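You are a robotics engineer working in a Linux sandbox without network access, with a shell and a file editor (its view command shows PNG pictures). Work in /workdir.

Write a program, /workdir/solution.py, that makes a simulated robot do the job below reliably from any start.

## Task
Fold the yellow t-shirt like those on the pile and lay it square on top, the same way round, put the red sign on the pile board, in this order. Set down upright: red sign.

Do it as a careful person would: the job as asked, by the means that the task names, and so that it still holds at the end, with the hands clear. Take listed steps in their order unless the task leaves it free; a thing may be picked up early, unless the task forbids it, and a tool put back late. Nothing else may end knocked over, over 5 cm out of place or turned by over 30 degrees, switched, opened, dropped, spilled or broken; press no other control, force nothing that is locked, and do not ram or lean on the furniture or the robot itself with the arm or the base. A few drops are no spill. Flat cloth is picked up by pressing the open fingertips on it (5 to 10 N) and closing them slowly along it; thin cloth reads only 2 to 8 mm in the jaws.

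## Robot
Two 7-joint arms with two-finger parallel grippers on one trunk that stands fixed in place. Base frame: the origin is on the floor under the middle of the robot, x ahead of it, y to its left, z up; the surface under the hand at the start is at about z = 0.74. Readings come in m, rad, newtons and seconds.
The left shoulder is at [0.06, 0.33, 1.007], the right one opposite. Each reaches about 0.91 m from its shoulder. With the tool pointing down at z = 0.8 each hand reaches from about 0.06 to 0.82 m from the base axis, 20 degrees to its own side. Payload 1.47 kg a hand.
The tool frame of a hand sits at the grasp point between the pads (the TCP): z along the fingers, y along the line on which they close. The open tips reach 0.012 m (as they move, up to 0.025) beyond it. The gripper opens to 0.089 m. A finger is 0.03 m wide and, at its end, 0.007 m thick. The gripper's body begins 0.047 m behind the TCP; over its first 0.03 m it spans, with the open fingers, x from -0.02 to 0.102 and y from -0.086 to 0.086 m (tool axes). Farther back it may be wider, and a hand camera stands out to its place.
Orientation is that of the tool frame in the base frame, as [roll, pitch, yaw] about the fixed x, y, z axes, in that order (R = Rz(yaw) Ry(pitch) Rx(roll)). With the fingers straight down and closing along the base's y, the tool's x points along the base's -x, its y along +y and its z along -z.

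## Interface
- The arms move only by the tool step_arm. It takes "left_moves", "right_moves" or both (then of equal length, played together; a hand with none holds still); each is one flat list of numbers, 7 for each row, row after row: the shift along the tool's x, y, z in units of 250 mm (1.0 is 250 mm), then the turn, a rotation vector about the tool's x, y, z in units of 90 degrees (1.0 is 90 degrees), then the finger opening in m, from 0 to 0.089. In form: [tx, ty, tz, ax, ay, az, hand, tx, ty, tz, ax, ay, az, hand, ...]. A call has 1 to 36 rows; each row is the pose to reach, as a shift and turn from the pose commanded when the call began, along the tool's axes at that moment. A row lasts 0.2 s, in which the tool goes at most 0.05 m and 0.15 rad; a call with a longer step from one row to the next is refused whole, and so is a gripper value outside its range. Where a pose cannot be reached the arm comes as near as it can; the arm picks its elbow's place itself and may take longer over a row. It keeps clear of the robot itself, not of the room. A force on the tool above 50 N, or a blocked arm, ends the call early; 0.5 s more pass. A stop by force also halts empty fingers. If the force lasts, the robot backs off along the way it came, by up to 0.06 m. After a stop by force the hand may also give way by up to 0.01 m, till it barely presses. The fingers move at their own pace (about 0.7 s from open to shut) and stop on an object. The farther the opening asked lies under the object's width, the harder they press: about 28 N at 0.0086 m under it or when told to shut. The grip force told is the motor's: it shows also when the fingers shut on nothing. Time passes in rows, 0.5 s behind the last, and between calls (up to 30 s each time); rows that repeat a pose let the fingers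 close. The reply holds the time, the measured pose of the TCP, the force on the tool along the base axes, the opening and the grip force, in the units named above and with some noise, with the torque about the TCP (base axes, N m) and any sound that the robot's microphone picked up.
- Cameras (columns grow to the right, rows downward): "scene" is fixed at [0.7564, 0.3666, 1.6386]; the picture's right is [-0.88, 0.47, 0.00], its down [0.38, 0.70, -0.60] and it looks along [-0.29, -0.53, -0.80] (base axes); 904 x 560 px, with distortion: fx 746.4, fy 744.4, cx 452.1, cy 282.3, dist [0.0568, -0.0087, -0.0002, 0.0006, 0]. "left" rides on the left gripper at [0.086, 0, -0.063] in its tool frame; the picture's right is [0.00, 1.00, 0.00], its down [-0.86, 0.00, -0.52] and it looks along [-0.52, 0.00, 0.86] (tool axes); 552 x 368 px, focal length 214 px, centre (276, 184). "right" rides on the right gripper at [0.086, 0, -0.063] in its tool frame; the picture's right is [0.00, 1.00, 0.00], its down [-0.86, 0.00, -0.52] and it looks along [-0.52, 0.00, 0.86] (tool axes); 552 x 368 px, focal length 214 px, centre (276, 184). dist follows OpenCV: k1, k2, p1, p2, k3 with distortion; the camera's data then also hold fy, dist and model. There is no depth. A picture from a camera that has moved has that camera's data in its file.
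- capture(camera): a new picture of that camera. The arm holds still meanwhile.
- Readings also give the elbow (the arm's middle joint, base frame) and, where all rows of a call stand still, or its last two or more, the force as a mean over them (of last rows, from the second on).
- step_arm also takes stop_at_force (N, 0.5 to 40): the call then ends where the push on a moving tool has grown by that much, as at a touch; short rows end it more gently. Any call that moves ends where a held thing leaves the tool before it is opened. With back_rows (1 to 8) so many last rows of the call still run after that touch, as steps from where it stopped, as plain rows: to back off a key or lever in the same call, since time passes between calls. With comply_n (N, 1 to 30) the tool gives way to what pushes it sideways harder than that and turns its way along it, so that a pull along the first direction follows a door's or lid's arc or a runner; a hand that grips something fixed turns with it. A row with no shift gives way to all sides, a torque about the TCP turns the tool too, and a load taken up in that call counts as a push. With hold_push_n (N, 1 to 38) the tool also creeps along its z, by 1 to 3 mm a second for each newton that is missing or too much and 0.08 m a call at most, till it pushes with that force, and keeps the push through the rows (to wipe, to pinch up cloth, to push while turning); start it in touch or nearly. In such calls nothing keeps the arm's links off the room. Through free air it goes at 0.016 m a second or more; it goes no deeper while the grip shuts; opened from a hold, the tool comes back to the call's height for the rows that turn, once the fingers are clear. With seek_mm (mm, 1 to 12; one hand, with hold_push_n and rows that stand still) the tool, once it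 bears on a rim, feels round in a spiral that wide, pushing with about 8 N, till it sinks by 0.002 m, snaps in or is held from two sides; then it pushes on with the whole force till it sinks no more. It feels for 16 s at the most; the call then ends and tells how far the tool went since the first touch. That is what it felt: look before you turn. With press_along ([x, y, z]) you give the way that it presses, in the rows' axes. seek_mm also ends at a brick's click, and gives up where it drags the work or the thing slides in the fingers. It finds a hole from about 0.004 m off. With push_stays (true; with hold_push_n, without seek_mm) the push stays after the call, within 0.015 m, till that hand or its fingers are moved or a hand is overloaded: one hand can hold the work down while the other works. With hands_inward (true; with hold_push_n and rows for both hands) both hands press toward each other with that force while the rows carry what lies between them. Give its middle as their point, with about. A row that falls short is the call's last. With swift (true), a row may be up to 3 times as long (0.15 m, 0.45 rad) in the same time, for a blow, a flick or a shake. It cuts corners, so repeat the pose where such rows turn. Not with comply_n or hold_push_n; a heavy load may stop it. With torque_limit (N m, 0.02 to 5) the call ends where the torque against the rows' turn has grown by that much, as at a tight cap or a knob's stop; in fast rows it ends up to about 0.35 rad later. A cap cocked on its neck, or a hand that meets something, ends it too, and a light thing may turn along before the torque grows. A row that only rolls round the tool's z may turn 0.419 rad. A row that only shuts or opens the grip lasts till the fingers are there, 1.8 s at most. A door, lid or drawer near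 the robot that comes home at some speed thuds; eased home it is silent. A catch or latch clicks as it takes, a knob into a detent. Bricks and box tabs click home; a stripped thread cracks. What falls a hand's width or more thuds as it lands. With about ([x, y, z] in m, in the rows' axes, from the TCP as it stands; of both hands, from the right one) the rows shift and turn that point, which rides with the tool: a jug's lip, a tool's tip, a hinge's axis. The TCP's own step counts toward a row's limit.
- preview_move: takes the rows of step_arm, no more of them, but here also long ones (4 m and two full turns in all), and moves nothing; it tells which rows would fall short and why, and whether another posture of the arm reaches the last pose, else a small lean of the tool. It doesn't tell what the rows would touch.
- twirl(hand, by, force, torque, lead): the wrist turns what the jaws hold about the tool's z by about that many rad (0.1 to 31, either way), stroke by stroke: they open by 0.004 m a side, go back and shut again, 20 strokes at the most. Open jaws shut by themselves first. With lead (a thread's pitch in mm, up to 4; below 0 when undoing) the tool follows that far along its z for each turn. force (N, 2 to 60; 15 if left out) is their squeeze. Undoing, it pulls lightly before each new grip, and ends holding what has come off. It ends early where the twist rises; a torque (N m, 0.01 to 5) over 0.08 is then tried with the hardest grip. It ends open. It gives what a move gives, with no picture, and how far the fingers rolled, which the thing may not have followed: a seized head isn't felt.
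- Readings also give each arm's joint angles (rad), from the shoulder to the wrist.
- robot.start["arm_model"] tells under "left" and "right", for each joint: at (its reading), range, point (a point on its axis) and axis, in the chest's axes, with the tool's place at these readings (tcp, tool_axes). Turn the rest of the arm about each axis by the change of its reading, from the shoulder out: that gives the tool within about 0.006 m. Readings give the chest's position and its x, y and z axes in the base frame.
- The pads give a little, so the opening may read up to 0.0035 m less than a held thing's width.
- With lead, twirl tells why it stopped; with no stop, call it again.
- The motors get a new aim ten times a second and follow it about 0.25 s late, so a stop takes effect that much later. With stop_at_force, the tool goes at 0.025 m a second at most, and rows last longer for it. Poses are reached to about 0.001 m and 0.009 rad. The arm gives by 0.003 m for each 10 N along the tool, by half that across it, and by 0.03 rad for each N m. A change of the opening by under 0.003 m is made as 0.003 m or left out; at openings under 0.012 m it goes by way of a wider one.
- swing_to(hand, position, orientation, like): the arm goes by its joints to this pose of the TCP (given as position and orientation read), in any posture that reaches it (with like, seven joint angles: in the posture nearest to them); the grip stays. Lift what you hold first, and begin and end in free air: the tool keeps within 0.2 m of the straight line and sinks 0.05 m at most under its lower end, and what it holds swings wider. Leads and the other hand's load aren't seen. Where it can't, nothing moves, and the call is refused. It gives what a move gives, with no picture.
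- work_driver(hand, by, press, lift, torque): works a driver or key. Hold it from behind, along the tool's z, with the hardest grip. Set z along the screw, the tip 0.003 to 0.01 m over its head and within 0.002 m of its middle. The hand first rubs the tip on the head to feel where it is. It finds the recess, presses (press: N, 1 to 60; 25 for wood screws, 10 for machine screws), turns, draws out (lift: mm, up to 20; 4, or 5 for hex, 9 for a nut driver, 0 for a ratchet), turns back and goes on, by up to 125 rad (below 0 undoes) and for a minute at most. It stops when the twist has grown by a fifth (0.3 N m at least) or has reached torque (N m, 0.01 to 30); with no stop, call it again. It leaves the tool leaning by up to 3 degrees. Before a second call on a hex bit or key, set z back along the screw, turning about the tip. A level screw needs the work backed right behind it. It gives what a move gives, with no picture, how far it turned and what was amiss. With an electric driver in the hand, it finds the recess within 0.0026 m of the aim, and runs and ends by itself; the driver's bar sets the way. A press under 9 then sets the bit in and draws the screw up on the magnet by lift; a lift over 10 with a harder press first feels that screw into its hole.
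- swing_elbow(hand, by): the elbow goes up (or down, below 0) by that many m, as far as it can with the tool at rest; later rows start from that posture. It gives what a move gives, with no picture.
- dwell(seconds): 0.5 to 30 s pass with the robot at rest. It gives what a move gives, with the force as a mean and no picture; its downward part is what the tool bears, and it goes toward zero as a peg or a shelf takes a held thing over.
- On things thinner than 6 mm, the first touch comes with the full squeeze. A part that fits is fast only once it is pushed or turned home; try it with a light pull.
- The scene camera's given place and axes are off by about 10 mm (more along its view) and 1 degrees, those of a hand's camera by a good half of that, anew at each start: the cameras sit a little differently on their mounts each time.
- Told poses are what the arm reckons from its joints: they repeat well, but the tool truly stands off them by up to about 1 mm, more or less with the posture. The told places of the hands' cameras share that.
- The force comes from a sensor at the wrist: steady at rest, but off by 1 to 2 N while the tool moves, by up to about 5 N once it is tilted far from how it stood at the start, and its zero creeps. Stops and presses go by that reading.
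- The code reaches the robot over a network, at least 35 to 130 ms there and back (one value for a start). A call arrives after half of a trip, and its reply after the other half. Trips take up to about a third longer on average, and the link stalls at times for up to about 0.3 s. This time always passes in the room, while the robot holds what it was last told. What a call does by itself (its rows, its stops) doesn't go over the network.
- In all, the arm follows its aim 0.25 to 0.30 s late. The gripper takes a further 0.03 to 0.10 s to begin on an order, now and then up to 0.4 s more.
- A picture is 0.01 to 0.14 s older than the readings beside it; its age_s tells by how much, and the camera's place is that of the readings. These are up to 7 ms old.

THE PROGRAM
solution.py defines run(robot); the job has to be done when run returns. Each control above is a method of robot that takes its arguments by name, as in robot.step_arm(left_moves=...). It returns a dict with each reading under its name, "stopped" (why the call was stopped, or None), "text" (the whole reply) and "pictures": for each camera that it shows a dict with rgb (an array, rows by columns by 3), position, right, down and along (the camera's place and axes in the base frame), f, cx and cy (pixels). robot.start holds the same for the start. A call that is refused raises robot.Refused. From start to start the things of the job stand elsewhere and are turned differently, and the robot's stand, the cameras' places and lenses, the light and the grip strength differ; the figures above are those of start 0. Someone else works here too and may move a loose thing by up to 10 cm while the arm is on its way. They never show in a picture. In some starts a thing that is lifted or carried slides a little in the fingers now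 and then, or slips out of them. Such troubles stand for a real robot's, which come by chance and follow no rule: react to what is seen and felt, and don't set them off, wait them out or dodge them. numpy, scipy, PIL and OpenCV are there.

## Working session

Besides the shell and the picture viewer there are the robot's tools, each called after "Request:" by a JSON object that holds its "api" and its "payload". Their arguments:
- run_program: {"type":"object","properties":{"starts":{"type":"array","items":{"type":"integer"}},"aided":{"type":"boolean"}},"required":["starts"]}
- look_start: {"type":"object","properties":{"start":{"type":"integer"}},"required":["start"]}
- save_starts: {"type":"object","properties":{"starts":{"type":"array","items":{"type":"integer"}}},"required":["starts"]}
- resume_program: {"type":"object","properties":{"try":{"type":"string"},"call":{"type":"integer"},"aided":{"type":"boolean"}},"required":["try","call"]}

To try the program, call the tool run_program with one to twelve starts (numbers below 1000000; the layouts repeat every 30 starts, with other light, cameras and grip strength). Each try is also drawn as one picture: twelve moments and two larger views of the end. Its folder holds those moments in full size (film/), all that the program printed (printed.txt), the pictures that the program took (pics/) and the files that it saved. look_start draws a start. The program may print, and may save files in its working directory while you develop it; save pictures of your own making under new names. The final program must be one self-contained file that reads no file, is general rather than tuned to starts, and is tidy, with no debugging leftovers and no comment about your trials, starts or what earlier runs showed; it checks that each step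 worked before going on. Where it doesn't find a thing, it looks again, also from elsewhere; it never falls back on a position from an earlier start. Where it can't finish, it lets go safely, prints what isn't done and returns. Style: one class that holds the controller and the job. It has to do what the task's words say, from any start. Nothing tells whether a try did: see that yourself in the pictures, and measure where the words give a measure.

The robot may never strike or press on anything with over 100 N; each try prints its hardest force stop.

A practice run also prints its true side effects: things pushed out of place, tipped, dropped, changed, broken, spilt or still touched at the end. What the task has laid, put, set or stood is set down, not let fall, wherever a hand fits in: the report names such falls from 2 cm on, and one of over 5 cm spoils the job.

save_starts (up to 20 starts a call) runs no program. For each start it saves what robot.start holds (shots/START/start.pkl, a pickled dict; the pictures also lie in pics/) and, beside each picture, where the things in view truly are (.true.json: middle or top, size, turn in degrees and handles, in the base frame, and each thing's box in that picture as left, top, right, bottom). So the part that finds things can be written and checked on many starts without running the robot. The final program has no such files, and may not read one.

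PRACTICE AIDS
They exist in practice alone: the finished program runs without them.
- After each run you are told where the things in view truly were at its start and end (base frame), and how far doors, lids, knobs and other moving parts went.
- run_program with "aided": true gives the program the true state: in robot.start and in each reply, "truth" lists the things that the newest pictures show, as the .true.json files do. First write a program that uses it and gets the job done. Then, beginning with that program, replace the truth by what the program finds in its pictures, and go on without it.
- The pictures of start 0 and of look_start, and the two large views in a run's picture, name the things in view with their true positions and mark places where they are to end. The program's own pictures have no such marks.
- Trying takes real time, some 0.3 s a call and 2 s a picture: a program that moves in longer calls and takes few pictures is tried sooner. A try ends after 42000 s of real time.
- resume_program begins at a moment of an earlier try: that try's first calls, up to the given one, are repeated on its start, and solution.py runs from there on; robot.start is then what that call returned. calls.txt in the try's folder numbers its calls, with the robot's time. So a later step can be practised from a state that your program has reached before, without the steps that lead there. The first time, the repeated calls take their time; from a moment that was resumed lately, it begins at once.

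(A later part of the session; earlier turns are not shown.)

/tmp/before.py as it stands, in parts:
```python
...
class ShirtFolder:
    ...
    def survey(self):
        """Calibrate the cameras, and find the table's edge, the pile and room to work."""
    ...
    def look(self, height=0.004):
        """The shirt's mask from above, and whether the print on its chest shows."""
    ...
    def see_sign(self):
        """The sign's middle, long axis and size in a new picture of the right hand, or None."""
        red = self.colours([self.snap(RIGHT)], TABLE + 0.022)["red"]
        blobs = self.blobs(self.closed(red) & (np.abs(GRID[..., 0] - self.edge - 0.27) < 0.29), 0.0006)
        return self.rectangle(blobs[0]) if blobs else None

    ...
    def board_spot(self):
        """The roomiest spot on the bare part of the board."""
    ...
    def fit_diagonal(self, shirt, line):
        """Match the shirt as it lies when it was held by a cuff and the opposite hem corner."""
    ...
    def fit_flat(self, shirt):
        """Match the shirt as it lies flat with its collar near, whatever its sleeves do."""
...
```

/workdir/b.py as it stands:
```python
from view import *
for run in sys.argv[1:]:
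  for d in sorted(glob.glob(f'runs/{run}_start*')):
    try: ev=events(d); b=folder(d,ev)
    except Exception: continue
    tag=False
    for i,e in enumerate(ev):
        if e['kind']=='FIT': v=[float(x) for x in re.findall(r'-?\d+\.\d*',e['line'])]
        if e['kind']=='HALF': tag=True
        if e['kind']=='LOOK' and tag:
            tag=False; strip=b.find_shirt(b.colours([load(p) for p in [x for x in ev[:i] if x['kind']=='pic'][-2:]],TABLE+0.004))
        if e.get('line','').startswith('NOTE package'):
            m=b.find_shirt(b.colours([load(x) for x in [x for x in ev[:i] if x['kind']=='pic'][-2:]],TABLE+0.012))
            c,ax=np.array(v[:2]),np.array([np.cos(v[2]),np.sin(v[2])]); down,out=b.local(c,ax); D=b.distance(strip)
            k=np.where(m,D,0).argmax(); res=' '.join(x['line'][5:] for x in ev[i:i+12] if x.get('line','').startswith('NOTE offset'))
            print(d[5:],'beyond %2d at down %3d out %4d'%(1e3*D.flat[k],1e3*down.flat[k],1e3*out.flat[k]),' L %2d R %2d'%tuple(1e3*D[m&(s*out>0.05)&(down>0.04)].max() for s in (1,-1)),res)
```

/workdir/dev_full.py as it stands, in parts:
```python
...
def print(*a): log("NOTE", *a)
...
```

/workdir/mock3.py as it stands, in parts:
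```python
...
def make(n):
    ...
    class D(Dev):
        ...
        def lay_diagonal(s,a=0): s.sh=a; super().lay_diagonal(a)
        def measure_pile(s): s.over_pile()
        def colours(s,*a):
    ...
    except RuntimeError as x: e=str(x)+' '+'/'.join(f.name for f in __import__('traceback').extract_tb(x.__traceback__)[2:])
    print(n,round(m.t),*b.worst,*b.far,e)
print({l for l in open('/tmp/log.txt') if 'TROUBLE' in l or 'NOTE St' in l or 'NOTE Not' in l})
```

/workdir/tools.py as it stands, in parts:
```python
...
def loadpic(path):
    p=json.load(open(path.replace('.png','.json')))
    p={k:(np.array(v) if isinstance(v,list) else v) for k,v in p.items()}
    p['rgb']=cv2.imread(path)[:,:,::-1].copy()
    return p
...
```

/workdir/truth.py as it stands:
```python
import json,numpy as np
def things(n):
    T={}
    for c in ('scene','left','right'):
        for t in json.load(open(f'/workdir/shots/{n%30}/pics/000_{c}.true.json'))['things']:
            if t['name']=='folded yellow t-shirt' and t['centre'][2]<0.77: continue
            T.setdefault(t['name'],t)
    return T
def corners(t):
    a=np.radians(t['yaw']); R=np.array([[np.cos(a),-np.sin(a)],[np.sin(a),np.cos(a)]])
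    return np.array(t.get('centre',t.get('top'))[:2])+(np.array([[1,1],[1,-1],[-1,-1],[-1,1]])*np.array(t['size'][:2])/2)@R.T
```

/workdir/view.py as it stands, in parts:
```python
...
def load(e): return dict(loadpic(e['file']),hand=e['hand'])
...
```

```bash
cd /workdir; sed -n 760,1100p final.py
```

```text
    def fit(mismatch, guess):
        """The place near a guess at which an outline matches best, and the mismatch left there."""
        simplex = np.vstack([guess, guess + np.diag([0.015, 0.015, 0.08])])
        result = minimize(mismatch, guess, method="Nelder-Mead",
                          options={"initial_simplex": simplex, "xatol": 5e-4, "fatol": 1e-3})
        return result.x, result.fun

    def fit_diagonal(self, shirt, line):
        """Match the shirt as it lies when it was held by a cuff and the opposite hem corner."""
        beyond = (X > line + 0.08) & (self.room > 0.01)

        def mismatch(place):
            model = self.polygon(self.shirt_outline(OUTLINE, place))
            return self.area((model ^ shirt) & beyond) / max(self.area(shirt & beyond), 0.01)

        fits = []
        for side, ahead in itertools.product((1, -1), (-0.03, 0, 0.03)):
            cuff, hem = np.array(CUFF) * [1, side], np.array(HEM) * [1, -side]
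            angle = -side * np.pi / 2 - np.arctan2(*(cuff - hem)[::-1])
            middle = self.turned((cuff + hem) / 2, np.degrees(angle))
            guess = np.array([line + ahead - middle[0], Y[shirt].mean() - middle[1], angle])
            place, flaw = self.fit(mismatch, guess)
            fits.append((place, flaw + (abs(place[2] - angle) > 0.4)))
        return min(fits, key=lambda found: found[1])

    def fit_flat(self, shirt):
        """Match the shirt as it lies flat with its collar near, whatever its sleeves do."""
        def mismatch(place):
            missing = self.polygon(self.shirt_outline(TRUNK, place)) & ~shirt
            extra = shirt & ~self.polygon(self.shirt_outline(OUTLINE, place))
            return self.area(missing | extra) / self.area(shirt)

        return self.fit(mismatch, np.array([X[shirt].max() - HEM[0], Y[shirt].mean(), 0]))

    def edge_near(self, shirt, point, outward):
        """Where the shirt really ends on the line through a point."""
        along, aside = self.local(point, outward)
        strip = shirt & (np.abs(aside) < 0.006) & (np.abs(along) < 0.04)
        if not strip.any() or along[strip].max() > 0.035:
            raise RuntimeError("the shirt's edge isn't where it should be")
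        return point + outward * along[strip].max()

    def take_diagonal(self, shirt, face_up, turn):
        """Get hold of two opposite corners, stretch the shirt between them, and lay it down.

        The shirt ends face down if the left hand has the wearer's right side. With a turn
        (in degrees), the first corner is sought in another direction.
        """
        points = GRID[shirt] - GRID[shirt].mean(axis=0)
        heaped = self.area(shirt) < 0.075
        farthest = self.unit(points[np.linalg.norm(points, axis=1).argmax()])
        direction = farthest if heaped else np.array([0.7, -0.7 if face_up else 0.7])
        if not self.pinch_corner(LEFT, shirt, self.turned(direction, turn)):
            raise RuntimeError("a corner of the shirt couldn't be pinched")
        self.take_lowest(LEFT, 0.09 if heaped else 0.22)
        if heaped:
            self.let_go({LEFT: np.zeros(2)})
            self.take_lowest(RIGHT, 0.22)
        self.lay_diagonal()

    def lay_diagonal(self, aside=0):
        """Stretch the shirt between the corners that the hands hold, and lay it down."""
        span = np.linalg.norm(self.pose[LEFT][:3] - self.pose[RIGHT][:3])
        span = self.stretch(self.edge + 0.25, 1.12, span, 0.58, 2.5) - 0.01
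        at_hands = np.abs(np.abs(Y - self.lane - aside) - span / 2) < 0.01
        free = X[at_hands & (self.room < 0)].min(initial=1) - 0.02 - self.edge
        end = self.edge + np.clip(free, 0.05, 0.08 if span > 0.49 else 0.12)
        self.lay_down(span, 0.28, end, aside)

    @staticmethod
    def top_edge(out):
        """How far below the collar the top edge runs, so far out from the middle."""
        return np.interp(out, (SEAM[1], CUFF[1]), (SEAM[0], CUFF[0]))

    def shoulder_spots(self, shirt, place, out, depth):
        """For each hand a point in the top edge, so far out and so deep, and the way out there."""
        top = np.array([self.top_edge(out), out])
        off_top = top + self.across(self.unit(np.subtract(SEAM, NECK)))
        points = self.shirt_outline([top, off_top], place)
        ends = [(points[0], points[1] - points[0]), (points[3], points[2] - points[3])]
        ends.sort(key=lambda end: -end[0][1])
        return {hand: (self.edge_near(shirt, point, outward) - depth * outward, outward)
                for hand, (point, outward) in zip(HANDS, ends)}

    def shift_diagonal(self, shirt, place):
        """If a shoulder lies too near to something, lay the shirt farther aside; tell if it did."""
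        tips = [tip for tip, _ in self.shoulder_spots(shirt, place, 0.145, -0.017).values()]
        if min(map(self.room_at, tips)) > 0:
            return False
        away = np.sign(self.lane - min(tips, key=self.room_at)[1])
        for shift in away * np.arange(0.03, 0.125, 0.01):
            if all(self.room_at(tip + [0, shift]) > 0.015 for tip in tips):
                break
        if not all(self.pinch_corner(hand, shirt, [-0.4, SIDE[hand]]) for hand in HANDS):
            raise RuntimeError("a corner of the shirt couldn't be pinched")
        middle = (self.pose[LEFT][1] + self.pose[RIGHT][1]) / 2
        self.lay_diagonal(np.clip(middle + shift - self.lane, -0.12, 0.12))
        return True

    def lay_by_shoulders(self, shirt, place, out, depth):
        """Take the shirt by its top edge and lay it flat, collar near; tell if the pinch held."""
        if not self.pinch(self.shoulder_spots(shirt, place, out, depth), depth + 0.015, facing=100):
            return False
        span = np.linalg.norm(self.pose[LEFT][:2] - self.pose[RIGHT][:2])
        span = self.stretch(self.edge + 0.3, 1.2, span, span + 0.03, 2.5)
        self.lay_down(span, HEM[0] - self.top_edge(out), self.edge + self.top_edge(out) + depth)
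        return True

    def shoulders_flat(self, shirt, place):
        top = self.polygon(self.shirt_outline(OUTLINE[:4] + [ARMPIT], place))
        return self.distance(shirt)[top].max() < 0.018

    def spread(self):
        """Bring the shirt to lie flat and face down; give its collar's place and its long axis."""
        lays, misses, gripped = 0, 0, True
        while self.reading["time_s"] < LAST_SPREAD:
            shirt, face_up = self.look()
            flat, flaw = self.fit_flat(shirt)
            if flaw < 0.022 + 0.01 * lays and not face_up and self.shoulders_flat(shirt, flat):
                return flat[:2], np.array([np.cos(flat[2]), np.sin(flat[2])])
            diagonal, diagonal_flaw = self.fit_diagonal(shirt, max(self.laid_at, self.edge))
            lays += 1
            try:
                if diagonal_flaw < min(0.1, flaw) and lays <= 3 and not misses:
                    if not self.shift_diagonal(shirt, diagonal):
                        depth = 0.02 if gripped else 0.026
                        gripped = self.lay_by_shoulders(shirt, diagonal, 0.145, depth)
                        lays = 1 if gripped else lays
                elif flaw < 0.14 and not face_up and lays <= 4 and not misses:
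                    out, depth = (0.18, 0.016) if gripped else (0.165, 0.024)
                    gripped = self.lay_by_shoulders(shirt, flat, out, depth)
                else:
                    lays = 0
                    self.take_diagonal(shirt, face_up, 80 * max(misses - 1, 0))
                misses = 0
            except self.troubles:
                misses += 1
                self.put_down()
        raise RuntimeError("the shirt couldn't be spread")

    # ---- Folding ----

    def fold_over(self, goals, height, stroke, toe):
        """Carry what the hands pinch over to their goals in a low arc, and lay it down."""
        steps, strokes = [{} for _ in range(6)], {}
        for hand, goal in goals.items():
            start, way = self.pose[hand], goal - self.pose[hand][:2]
            strokes[hand] = stroke * self.unit(way)
            for step, angle in zip(steps, np.linspace(0, np.pi, 7)[1:]):
                share = (1 - np.cos(angle)) / 2
                rise = share * height + 0.3 * np.linalg.norm(way) * np.sin(angle)
                lean = start[4:6] + share * (self.toe(hand, toe) - start[4:6] if toe else 0)
                step[hand] = self.aim(start[:2] + share * way, start[2] + rise, lean=lean)
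        self.carry(*steps)
        self.let_go(strokes)

    def fold_side(self, hand, collar, axis):
        """Fold in one side: first the hem corner, then the sleeve, then what still sticks out."""
        outward = SIDE[hand] * self.across(axis)
        down, out = self.local(collar, axis)
        out = SIDE[hand] * out

        def tip(mask):
            score = np.where(mask & (self.room > 0.008), out, -1)
            level = down[score > score.max() - 0.003].mean()
            return np.array([np.clip(level, 0.03, HEM[0] - 0.02), score.max()])

        shirt, _ = self.look()
        parts = [(np.abs(down - HEM[0] + 0.03) < 0.008, CREASE_AT_HEM[hand]),
                 ((down > CUFF[0] - 0.015) & (down < 0.25), CREASE_AT_SLEEVE)]
        todo = [(part, crease, tip(shirt & part)) for part, crease in parts]
        misses = 0
        for _ in range(7):
            part, crease, unfolded = todo[0] if todo else (True, CREASE_AT_SLEEVE, tip(shirt))
            if not todo and unfolded[1] < crease + 0.025:
                return
            end = collar + tip(shirt & part) @ [axis, outward]
            inset = 0.024 + 0.008 * misses
            while inset < 0.09 and self.room_at(end + (0.043 - inset) * outward) <= 0:
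                inset += 0.005
            misses += 1
            if self.pinch({hand: (end - inset * outward, outward)}, height=0.005):
                goal = collar + unfolded[0] * axis + (2 * crease - unfolded[1] + inset) * outward
                self.fold_over({hand: goal}, 0.014, 0.025, 0)
                todo, misses = todo[1:], 0
            shirt, _ = self.look()
        raise RuntimeError("a side of the shirt doesn't stay folded")

    def fold_half(self, collar, axis):
        """Fold the hem up to the shoulders."""
        down, out = self.local(collar, axis)
        for inset in (0.025, 0.032, 0.04):
            shirt, _ = self.look()
            end = out[shirt & (np.abs(down - down[shirt].max() + 0.035) < 0.008)]
            half = max(np.ptp(end) / 2 - inset - 0.003, 0.044)
            spots, goals = {}, {}
            for hand in HANDS:
                outward = SIDE[hand] * self.across(axis)
                aside = (end.min() + end.max()) / 2 + SIDE[hand] * half
                hem = down[shirt & (np.abs(out - aside) < 0.01)].max(initial=0.3)
                point = collar + (hem - inset) * axis + aside * self.across(axis)
                spots[hand] = point, self.unit(axis + outward)
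                landing = HEM_SHORT + inset + max(HEM[0] - hem, 0)
                goals[hand] = collar + landing * axis + half * outward
            if self.pinch(spots, tilt=40, facing=170, height=0.006):
                self.fold_over(goals, 0.02, 0, 32)
                return
        raise RuntimeError("the hem couldn't be pinched")

    # ---- Stacking ----

    def is_neat(self, shirt, axis):
        """Whether the folded shirt has the size of the pile and about fills its rectangle."""
        size = np.array([np.ptp(place[shirt]) for place in self.local(ORIGIN, axis)])
        misfit = np.abs(size - self.pile[2] - [0.003, 0.009]).max()
        return misfit < 0.025 and self.area(shirt) > 0.84 * size.prod()

    def take_by_crease(self, collar, axis, strict):
        """Pinch the folded shirt at its crease, and give the length of its front."""
        down, out = self.local(collar, axis)
        for _ in range(3):
            shirt, _ = self.look(0.012)
            if strict and not self.is_neat(shirt, axis):
                raise RuntimeError("the shirt isn't folded neatly")
            middle = np.mean(np.percentile(out[shirt], [5, 95]))
            spots = {}
            for hand in HANDS:
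                aside = middle + SIDE[hand] * 0.062
                crease = down[shirt & (np.abs(out - aside) < 0.01)].max(initial=0)
                spots[hand] = collar + (crease - 0.03) * axis + aside * self.across(axis), axis
            if self.pinch(spots, 0.05, tilt=8, facing=270, height=0.012):
                length = down[shirt & (np.abs(out - middle) < 0.01)].max() + 0.012
                return np.clip(length, 0.21, 0.25)
        raise RuntimeError("the folded shirt couldn't be pinched")

    def stack(self, axis, length):
        """Lift the folded shirt by its crease and lay it onto the pile, which turns it face up."""
        middle, ahead, _ = self.pile
        far, near, high = length / 2 + 0.018, 0.034 - length / 2, PILE_TOP + length - 0.03

        def over(along, z, lean, skew=0):
            places = {LEFT: [along, 0.062], RIGHT: [along + skew, skew / 3 - 0.062]}
            return {hand: self.aim(middle + np.dot(place, [ahead, self.across(ahead)]), z,
                                   self.yaw_for(hand, ahead, 270),
                                   lean * ahead - SIDE[hand] * 8 * self.across(ahead))
                    for hand, place in places.items()}

        # Where the left hand falls short of the far edge, the right one holds back with it.
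        for short in np.arange(0, 0.1, 0.003):
            pose = over(far - short, high + 0.025, 60)[LEFT]
            if np.array_equal(self.within_reach(LEFT, pose)[:2], pose[:2]):
                break
        skew, lower = min(short, 0.03), min(short, 0.06) / 3
        lifted = {hand: self.aim(self.pose[hand][:2] - 0.06 * axis, TABLE + 0.14) for hand in HANDS}
        self.carry(lifted, {hand: self.aim(z=high + 0.05) for hand in HANDS},
                   over(0, high + 0.05, 30), over(far - short, high + 0.035, 60, skew),
                   over(far - short, high + 0.025 - lower, 60, skew) | {"rows": 2},
                   over(near + 0.04, PILE_TOP + 0.05, 15) | {"pace": 0.03},
                   over(near, PILE_TOP + 0.02, 10) | {"pace": 0.02})
        self.let_go({hand: -0.04 * ahead for hand in HANDS})

    def offset_on_pile(self):
        """How far the shirt reaches past the pile's edges, or its print lies from the one below."""
        self.move({LEFT: self.rest(LEFT)})
        mask, chest = self.pile_top(PILE_TOP + 0.008)
        middle, axis, size = self.pile
        past = [np.abs(place[mask]).max() for place in self.local(middle, axis)] - size / 2
        shift = chest - self.chest
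        return max(past.max(), 0.6 * abs(shift @ axis), abs(shift @ self.across(axis)))

    def unstack(self):
        """Take the shirt off the pile again, and tell whether it came."""
        middle, axis, _ = self.pile
        for aside in (0, 0.05, -0.05):
            spot = middle - 0.05 * axis + aside * self.across(axis)
            if self.pinch({RIGHT: (spot, self.across(axis))}, 0.06, sweep=False, height=0.075):
                self.put_down()
                return True
        return False

    # ---- The job ----

    def fold_and_stack(self, attempts=5):
        """Get the shirt onto the pile, starting over after a bad result; tell if it lies neatly."""
        carried = False  # whether the shirt may have come down on the pile
        for attempt in range(attempts):
            try:
                collar, axis = self.spread()
                carried = False
                for hand in HANDS:
                    self.fold_side(hand, collar, axis)
                self.fold_half(collar, axis)
                self.measure_pile()
                last = attempt == attempts - 1 or self.reading["time_s"] > LAST_REFOLD
                length = self.take_by_crease(collar, axis, strict=not last)
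                carried = True
                self.stack(axis, length)
                neat = self.offset_on_pile() < 0.019 + 0.001 * attempt
                if neat or last or not self.unstack():
                    return neat
                print("Starting over: the shirt doesn't lie square on the pile")
            except self.troubles as trouble:
                print("Starting over:", trouble)
                dropped = carried and not any(map(self.holds, HANDS))
                self.put_down()
                if self.reading["time_s"] > LAST_SPREAD:
                    break
                if dropped:
                    self.unstack()
        raise RuntimeError("the shirt couldn't be folded")

    def give_up(self):
        """Lower whatever is still held, let go, and lift the hands clear."""
        for hand in HANDS:
            try:
                if self.holds(hand):
                    self.move({hand: self.aim(z=TABLE + 0.012)}, stop_at_force=4)
                self.move({hand: self.aim(grip=0.06), "rows": 3},
                          {hand: self.aim(z=max(self.pose[hand][2], 0.98))})
            except self.troubles as trouble:
                print(f"The {hand} hand couldn't be drawn back:", trouble)

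    def do_job(self):
        undone = ["the shirt isn't folded neatly on the pile", "the sign isn't on the board"]
        try:
            self.survey()
            self.park_sign()
            if self.fold_and_stack():
                undone.pop(0)
            self.place_sign()
            undone.pop()
            self.move({hand: self.rest(hand) for hand in HANDS})
        except Exception as trouble:
            print("Stopped:", trouble)
            self.give_up()
        print("Not done: " + "; ".join(undone) if undone else "Done.")


def run(robot):
    ShirtFolder(robot).do_job()
```

```bash
cd /workdir; cat dev.py; cat dev_log.py; cat starts.py | head -c 600; echo; cat off.py; cat build.sh; diff mock2.py mock3.py; cat mock.py
```

```text
import traceback, inspect
def print(*a): log("NOTE", *a)
class Dev(ShirtFolder):
    def survey(self):
        super().survey(); log("SURVEY", self.edge, self.lane, self.pile)
    def look(self, *a):
        r = super().look(*a); log("LOOK", "area", round(self.area(r[0]), 4), "star", r[1], "lane", round(self.lane, 3)); return r
    def pinch(self, spots, *a, **k):
        r = super().pinch(spots, *a, **k); log("PINCH", {h: np.round(np.r_[s], 3).tolist() for h, s in spots.items()}, r); return r
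    def fit_flat(self, shirt):
        self._flat = super().fit_flat(shirt); return self._flat
    def fit_diagonal(self, *a):
        r = super().fit_diagonal(*a); log("FIT", self._flat[0].round(3), round(self._flat[1], 3), round(r[1], 3)); return r
    def lay_by_shoulders(self, shirt, place, *a):
        log("RELAY", a); return super().lay_by_shoulders(shirt, place, *a)
    def shift_diagonal(self, *a):
        r = super().shift_diagonal(*a)
        if r: log("NOTE shifted")
        return r
    def lay_diagonal(self, aside=0):
        if aside: log("NOTE aside %.3f" % aside)
        super().lay_diagonal(aside)
    def fold_half(self, *a):
        log("HALF"); super().fold_half(*a)
    def swing_home(self, hand):
        log("SWING", hand); super().swing_home(hand)
    def put_down(self):
        log("TROUBLE", __import__("sys").exc_info()[1]); super().put_down()
    def is_neat(self, shirt, axis):
        r = super().is_neat(shirt, axis); size = np.array([np.ptp(p[shirt]) for p in self.local(ORIGIN, axis)])
        log("NOTE package", size.round(3), "fill %.2f" % (self.area(shirt) / size.prod()), r); return r
    def offset_on_pile(self):
        r = super().offset_on_pile(); log("NOTE offset %.3f" % r); return r
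def job(b, n):
    b.do_job()
def run(robot):
    b = Dev(Spy(robot))
    try: job(b, STARTS.get(tuple(robot.start["left_position"][:2])))
    except Exception: log(traceback.format_exc())

# ======== development wrapper ========
import time as _time
_LOG = open("log.txt", "w")
def log(*a): _LOG.write(" ".join(map(str, a)) + "\n"); _LOG.flush()
class Spy:
    def __init__(s, robot): s.r = robot; s.start = robot.start; s.Refused = robot.Refused; s.n = 0; s.truth = None
    def __getattr__(s, name):
        def call(**kw):
            t = _time.time()
            for k in kw:
                if k.endswith("_moves"): kw[k] = [float(v) for v in kw[k]]
            r = getattr(s.r, name)(**kw); s.n += 1
            if name == "capture":
                s.truth = r.get("truth")
                x = [(t["own_corners"], t["neck"], t.get("lies_open"), t["top_z"]) for t in s.truth or [] if t["name"] == "yellow t-shirt" and "own_corners" in t]
                log(f"#{s.n} pic", kw["camera"], *x)
            elif "time_s" in r:
                hs = [h for h in HANDS if h + "_moves" in kw or kw.get("hand") == h]
                n = max([len(v) // 7 for k, v in kw.items() if k.endswith("_moves")] or [0])
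                log(f"#{s.n} t={r['time_s']:.1f} real={_time.time()-t:.0f} n={n}", *[f"| {h[0]} {np.round(r[h+'_position'],3).tolist()} w={r[h+'_width']} g={r[h+'_grip_force']} f={r[h+'_ft_force']} q={np.round(r[h+'_joint angles'],1).tolist()}" for h in hs])
                for line in r["text"].split("\n"):
                    if line and not line.startswith(("time_s", "left_", "right_", "chest ", "left joints", "right joints", "truth")): log("      TEXT", line[:200])
            return r
        return call
STARTS = {(0.4527, 0.0959): 0, (0.4935, 0.0838): 1, (0.3889, 0.0451): 2, (0.3669, 0.1364): 3, (0.3863, 0.0643): 4, (0.4572, 0.0726): 5, (0.4472, 0.1186): 6, (0.4352, 0.1582): 7, (0.4282, 0.1755): 8, (0.4467, 0.1214): 9, (0.3698, 0.1286): 10, (0.4445, 0.128): 11, (0.3749, 0.1132): 12, (0.3882, 0.0516): 13, (0.3872, 0.0583): 14, (0.4467, 0.122): 15, (0.4542, 0.0874): 16, (0.3797, 0.0948): 17, (0.4609, 0.0442): 18, (0.4442, 0.1278): 19, (0.3758, 0.111): 20, (0.4455, 0.1246): 21, (0.3785, 0.1013): 22, (0.4426, 0.1373): 23, (0.435, 0.1567): 24, (0.3838, 0.0777): 25, (0.507, 0.0594): 26, (0.4498, 0.
import pickle,glob,json,runpy,numpy as np,cv2,time
from tools import loadpic,tile
from truth import things,corners
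ns={}
exec(''.join(open(f).read() for f in sorted(glob.glob('/workdir/src/*.py'))),ns)
globals().update({k:v for k,v in ns.items() if not k.startswith('__')})
class R0:
    Refused=ValueError
    start=pickle.load(open('/workdir/shots/0/start.pkl','rb'))
def pics(d):
    return [dict(loadpic(f),hand=f.split('_')[-1][:-4],n=int(f.split('/')[-1][:3])) for f in sorted(glob.glob(d+'/pics/*.png')) if '/000_' not in f and 'scene' not in f]
def disp(im,xr=(0.1,1.0),yr=(-0.8,0.7),k=1):
    a=[int(round((v-o)/CELL)) for v,o in zip(xr+yr,(ORIGIN[0],)*2+(ORIGIN[1],)*2)]
    im=im[a[2]:a[3],a[0]:a[1]].swapaxes(0,1)[::-1,::-1]
    if im.dtype==bool: im=np.uint8(im)*255
    im=np.dstack([im]*3) if im.ndim==2 else im[:,:,::-1]
    return cv2.resize(np.ascontiguousarray(im),None,fx=k,fy=k,interpolation=cv2.INTER_AREA if k<1 else cv2.INTER_CUBIC)
cd /workdir; cat src/*.py dev_log.py starts.py dev.py > solution.py
22c22
<             s.edge=min((0.275,0.325,0.375),key=lambda v:abs(v-(c[0]-0.24))); s.lane=c[1]-0.03; s.blocked=np.zeros(GRID.shape[:2],bool); s.room=np.ones(GRID.shape[:2])
---
>             s.edge=min((0.275,0.325,0.375),key=lambda v:abs(v-(c[0]-0.24))); s.lane=c[1]-0.03; s.blocked=np.zeros(GRID.shape[:2],bool); s.room=s.distance((np.abs(GRID[...,1]-s.lane)>0.18)&(GRID[...,0]>s.edge+0.11))-0.01
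24a25
>         def lay_diagonal(s,a=0): s.sh=a; super().lay_diagonal(a)
41c42
<                 if s.j==3:
---
>                 if s.j in (3,4):
43,44c44,45
<                     return s.polygon(s.shirt_outline(OUTLINE,np.array([s.laid_at-m[0],l-m[1],a])))&(GRID[...,0]>s.laid_at)
<                 if s.j==4: return s.polygon(s.shirt_outline(OUTLINE[:-2]+[(.183,.14),(.435,.14)],flat))
---
>                     return s.polygon(s.shirt_outline(OUTLINE,np.array([s.laid_at-m[0],l-m[1]+(s.j==4)*getattr(s,"sh",0),a])))&(GRID[...,0]>s.laid_at)
>                 if s.j==5: return s.polygon(s.shirt_outline(OUTLINE[:-2]+[(.183,.14),(.435,.14)],flat))
"""Dry run of solution.py against a stand-in robot: catches Python errors and over-long rows."""
import sys,pickle,json,numpy as np,runpy
from scipy.spatial.transform import Rotation as Rot
class Refused(Exception): pass
class Mock:
    Refused=Refused
    def __init__(s,n):
        s.start=pickle.load(open(f'/workdir/shots/{n}/start.pkl','rb'))
        s.start['truth']=[t for c in ('scene','left','right') for t in json.load(open(f'/workdir/shots/{n}/pics/000_{c}.true.json'))['things']]
        s.r=dict(s.start); s.t=0
    def reply(s):
        s.r['time_s']=s.t; s.r['text']=''; return dict(s.r)
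    def capture(s,camera): return s.reply()
    def dwell(s,seconds): s.t+=seconds; return s.reply()
    def swing_to(s,hand,position,orientation,like=None):
        s.r[hand+'_joint angles']=like; s.r[hand+'_position']=position; s.r[hand+'_orientation']=orientation; return s.reply()
    def step_arm(s,left_moves=None,right_moves=None,**kw):
        for h,m in (('left',left_moves),('right',right_moves)):
            if m is None: continue
            m=np.array(m).reshape(-1,7); assert len(m)<=36
            P=np.vstack([np.zeros(3),m[:,:3]*.25]); Q=Rot.from_rotvec(np.vstack([np.zeros(3),m[:,3:6]*np.pi/2]))
            k=3 if kw.get('swift') else 1
            d=np.linalg.norm(np.diff(P,axis=0),axis=1); rv=(Q[:-1].inv()*Q[1:]).as_rotvec(); a=np.linalg.norm(rv,axis=1)
            roll=(np.linalg.norm(rv[:,:2],axis=1)<0.01)&(d<0.001)
            assert d.max()<=0.05*k and (a<=np.where(roll,0.419,0.15*k)).all(),(d,a)
            assert m[:,6].min()>=0 and m[:,6].max()<=0.089
            R=Rot.from_euler('xyz',s.r[h+'_orientation'])
            s.r[h+'_position']=(s.r[h+'_position']+R.apply(P[-1])).round(4).tolist(); s.r[h+'_orientation']=(R*Q[-1]).as_euler('xyz').tolist(); s.r[h+'_width']=m[-1,6]
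            n=len(m)
        s.t+=0.2*n+0.5
        return s.reply()
if __name__=='__main__':
    for n in map(int,sys.argv[1:]):
        m=Mock(n); runpy.run_path('/workdir/solution.py')['run'](m); print(n,'ok',round(m.t))
```

```bash
cd /workdir; 
cat /tmp/before.py dev_log.py starts.py dev.py > /tmp/A.py
cat final.py dev_log.py starts.py dev.py > /tmp/B.py
for m in mock2 mock3; do
sed -e "s#runpy.run_path('/workdir/solution.py')#runpy.run_path(os.environ['SOL'])#" -e "s/s.over_pile()/(s.move({RIGHT: s.looking(RIGHT, s.pile[0] - [0.04,0.05], 0.99, 25)}))/g" -e "s/^for n in map(int,sys.argv\[1:\]):/import hashlib\nclass M(M):\n    def step_arm(s,**kw):\n        s.H=getattr(s,'H',[]); s.H.append(sorted((k,np.round(v,5).tolist()) for k,v in kw.items())); return super().step_arm(**kw)\nfor n in map(int,sys.argv[1:]):/" -e "s/print(n,round(m.t),/print(n,round(m.t),len(m.H),hashlib.md5(repr(m.H).replace('-0.0,','0.0,').encode()).hexdigest()[:8],/" $m.py > ${m}b.py
done
grep -n "over_pile" /tmp/before.py | head
(time SOL=/tmp/A.py python mock2b.py 0 1 2 3 4 5 8 12) 2>&1 | tail -15; (SOL=/tmp/B.py python mock2b.py 0 1 2 3 4 5 8 12) 2>&1 | tail -12
```

```text
0 206 91 8658dd38 0.009 pinch/pinch/fold_half 0.638 carry/fold_over/fold_side 
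1 208 91 b697ce90 0.009 pinch/pinch/fold_half 0.636 let_go/fold_over/fold_side 
2 205 91 286066da 0.009 pinch/pinch/fold_half 0.637 let_go/fold_over/fold_side 
3 211 91 620c2a57 0.009 pinch/pinch/fold_half 0.637 pinch/pinch/lay_by_shoulders 
4 203 91 12cd32ba 0.009 pinch/pinch/fold_half 0.637 pinch/pinch/pinch_corner 
5 209 91 42f1c507 0.009 pinch/pinch/fold_half 0.635 let_go/fold_over/fold_side 
8 207 91 b0e8c10e 0.009 pinch/pinch/fold_half 0.638 let_go/fold_over/fold_side 
12 206 91 5a5b72a4 0.009 pinch/pinch/fold_half 0.638 pinch/pinch/fold_side 
{"NOTE Not done: the shirt isn't folded neatly on the pile; the sign isn't on the board\n", "NOTE Stopped: 'D' object has no attribute 'looking'\n"}

real	0m8.453s
user	0m7.624s
sys	0m0.709s
0 253 108 5e74b9c4 0.009 pinch/pinch/fold_half 0.638 carry/stack/fold_and_stack 
1 255 108 15adf7e7 0.009 pinch/pinch/fold_half 0.637 let_go/stack/fold_and_stack 
2 251 108 21d1b5a6 0.009 pinch/pinch/fold_half 0.637 let_go/fold_over/fold_side 
3 258 109 6c407b57 0.009 pinch/pinch/fold_half 0.638 carry/stack/fold_and_stack 
4 251 109 ee1a14ee 0.009 pinch/pinch/fold_half 0.638 carry/stack/fold_and_stack 
5 255 108 9eeff834 0.009 pinch/pinch/fold_half 0.637 carry/stack/fold_and_stack 
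8 254 108 fb78fd89 0.009 pinch/pinch/fold_half 0.638 let_go/fold_over/fold_side 
12 254 108 d52c7f57 0.009 pinch/pinch/fold_half 0.638 pinch/pinch/fold_side 
set()
```

```bash
cd /workdir; grep -n "def pile_views" -A6 /tmp/before.py
sed -i 's/(s.move({RIGHT: s.looking(RIGHT, s.pile\[0\] - \[0.04,0.05\], 0.99, 25)}))/next(s.pile_views(0))/g' mock2b.py mock3b.py
for m in mock2b mock3b; do for s in A B; do SOL=/tmp/$s.py python $m.py $(seq 0 29) > /tmp/$m.$s.txt 2>&1; done; diff /tmp/$m.A.txt /tmp/$m.B.txt && echo same $m; tail -3 /tmp/$m.B.txt; done
```

```text
420:    def pile_views(self, height):
421-        """Colour masks from straight above the pile and then, if more are needed, from beside it."""
422-        for offset in ([0.04, 0.05], [0.12, 0.0], [0.12, 0.11]):
423-            self.move({RIGHT: self.aim(self.pile[0] - offset, 0.99, 90, self.toe(RIGHT, 25), WIDE)})
424-            yield self.colours([self.snap(RIGHT)], height)
425-
426-    def pile_top(self, height):
same mock2b
28 252 108 c48e72f3 0.009 pinch/pinch/fold_half 0.638 carry/stack/fold_and_stack 
29 256 108 528f8ab2 0.009 pinch/pinch/fold_half 0.637 let_go/fold_over/fold_side 
set()
same mock3b
28 267 114 1d5a446f 0.009 pinch/pinch/fold_half 0.638 carry/stack/fold_and_stack 
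29 268 114 e0889354 0.009 pinch/pinch/fold_half 0.637 let_go/fold_over/fold_side 
{"TROUBLE the shirt's edge isn't where it should be\n"}
```

```bash
cd /workdir; cat > /tmp/undef.py <<'E'
import ast,builtins,symtable,re
src=open('/workdir/final.py').read()
t=symtable.symtable(src,'f','exec')
G={s.get_name() for s in t.get_symbols() if s.is_assigned() or s.is_imported() or s.is_namespace()}
used=set()
def walk(t):
    for s in t.get_symbols():
        if s.is_global() and s.is_referenced():
            used.add(s.get_name())
            if s.get_name() not in G and not hasattr(builtins,s.get_name()): print('UNDEF',t.get_name(),s.get_name())
        if s.is_local() and t.get_type()=='function' and not s.is_referenced() and not s.is_parameter() and s.get_name()!='_' :
            if not any(s.get_name() in c.get_identifiers() for c in t.get_children()): print('unused local',t.get_name(),s.get_name())
    for c in t.get_children(): walk(c)
walk(t)
print('unused globals',G-used)
tree=ast.parse(src)
meth={n.name for n in ast.walk(tree) if isinstance(n,ast.FunctionDef)}
st={n.attr for n in ast.walk(tree) if isinstance(n,ast.Attribute) and isinstance(n.value,ast.Name) and n.value.id=='self' and isinstance(n.ctx,ast.Store)}
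ld={n.attr for n in ast.walk(tree) if isinstance(n,ast.Attribute) and isinstance(n.value,ast.Name) and n.value.id=='self' and isinstance(n.ctx,ast.Load)}
print('unknown attrs',ld-meth-st,'unused',(meth|st)-ld)
E
python /tmp/undef.py
cat > /tmp/replay.py <<'E'
import sys,os,glob,pickle,runpy,numpy as np,time
sys.path.insert(0,'/workdir')
from tools import loadpic
from truth import things
def pics(d):
    return [dict(loadpic(f),hand=f.split('_')[-1][:-4],n=int(f.split('/')[-1][:3])) for f in sorted(glob.glob(d+'/pics/*.png')) if '/000_' not in f and 'scene' not in f]
class R0:
    Refused=ValueError
    start=pickle.load(open('/workdir/shots/0/start.pkl','rb'))
for d in sorted(glob.glob('/workdir/runs/015_*'))[int(sys.argv[1])::4]:
    P=pics(d); out=[]
    for f in ('/tmp/before.py','/workdir/final.py'):
        G=runpy.run_path(f); b=G['ShirtFolder'](R0); it=iter(P)
        b.snap=lambda h:next(it); b.move=lambda *a,**k:True; b.swing_home=lambda h:None
        t=time.time(); b.survey(); t=time.time()-t
        o=[b.edge,b.lane,*b.pile[0],*b.pile[1],*b.pile[2],*b.chest,*b.mount['left'],*b.gain['right'],b.room.mean()]
        o+=list(np.hstack(b.see_sign()))
        # looks: consecutive left/right pairs
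        pairs=[(p,q) for p,q in zip(P[10:],P[11:]) if p['hand']=='left' and q['hand']=='right' and q['n']==p['n']+1]
        for p,q in pairs[:6]:
            it=iter([p,q]*3); s,up=b.look(); o+=[s.sum(),up,*b.fit_flat(s)[0],b.fit_diagonal(s,b.edge+0.08)[1],b.lane]
        for p in P[-6:]:
            it=iter([p]*3)
            try: o+=list(b.board_spot())
            except RuntimeError: o+=[0,0]
        out.append(np.array(o,float))
    print(d[-9:],len(out[0]),np.abs(out[0]-out[1]).max(),round(t,1),flush=True)
E
for i in 0 1 2 3; do python /tmp/replay.py $i > /tmp/rp$i.txt 2>&1 & done; wait; cat /tmp/rp?.txt
```

```text
unused local plan share
unused local misses mount
unused local balance middle
unused local look_round x
unused local look_round y
unused local look_round z
unused local look_round yaw
unused local look_round ahead
unused local look_round toe
unused local look x
unused local look y
unused local sign_top along
unused local sign_top red
unused local sign_top green
unused local offset_on_pile mask
unused globals {'run'}
unknown attrs set() unused {'do_job', 'misses', 'mismatch', 'over', '__init__', 'run', 'above', 'mounts', 'tip'}
start2010 80 0.0 5.3
start2017 80 0.0 5.2
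start2022 80 0.0 4.8
start2011 80 0.0 6.1
start2018 80 0.0 3.4
start2024 80 0.0 4.8
start2012 80 0.0 4.7
start2020 80 0.0 3.1
start2027 80 0.0 6.1
start2013 80 0.0 4.9
start2021 80 0.0 6.6
start2039 80 0.0 4.0
```

```bash
cd /workdir; cp final.py solution.py; python -c "import ast;ast.parse(open('solution.py').read())"; md5sum solution.py
```

```text
2056b90a61d98bbcafa7e4acefd7e8dc  solution.py
```

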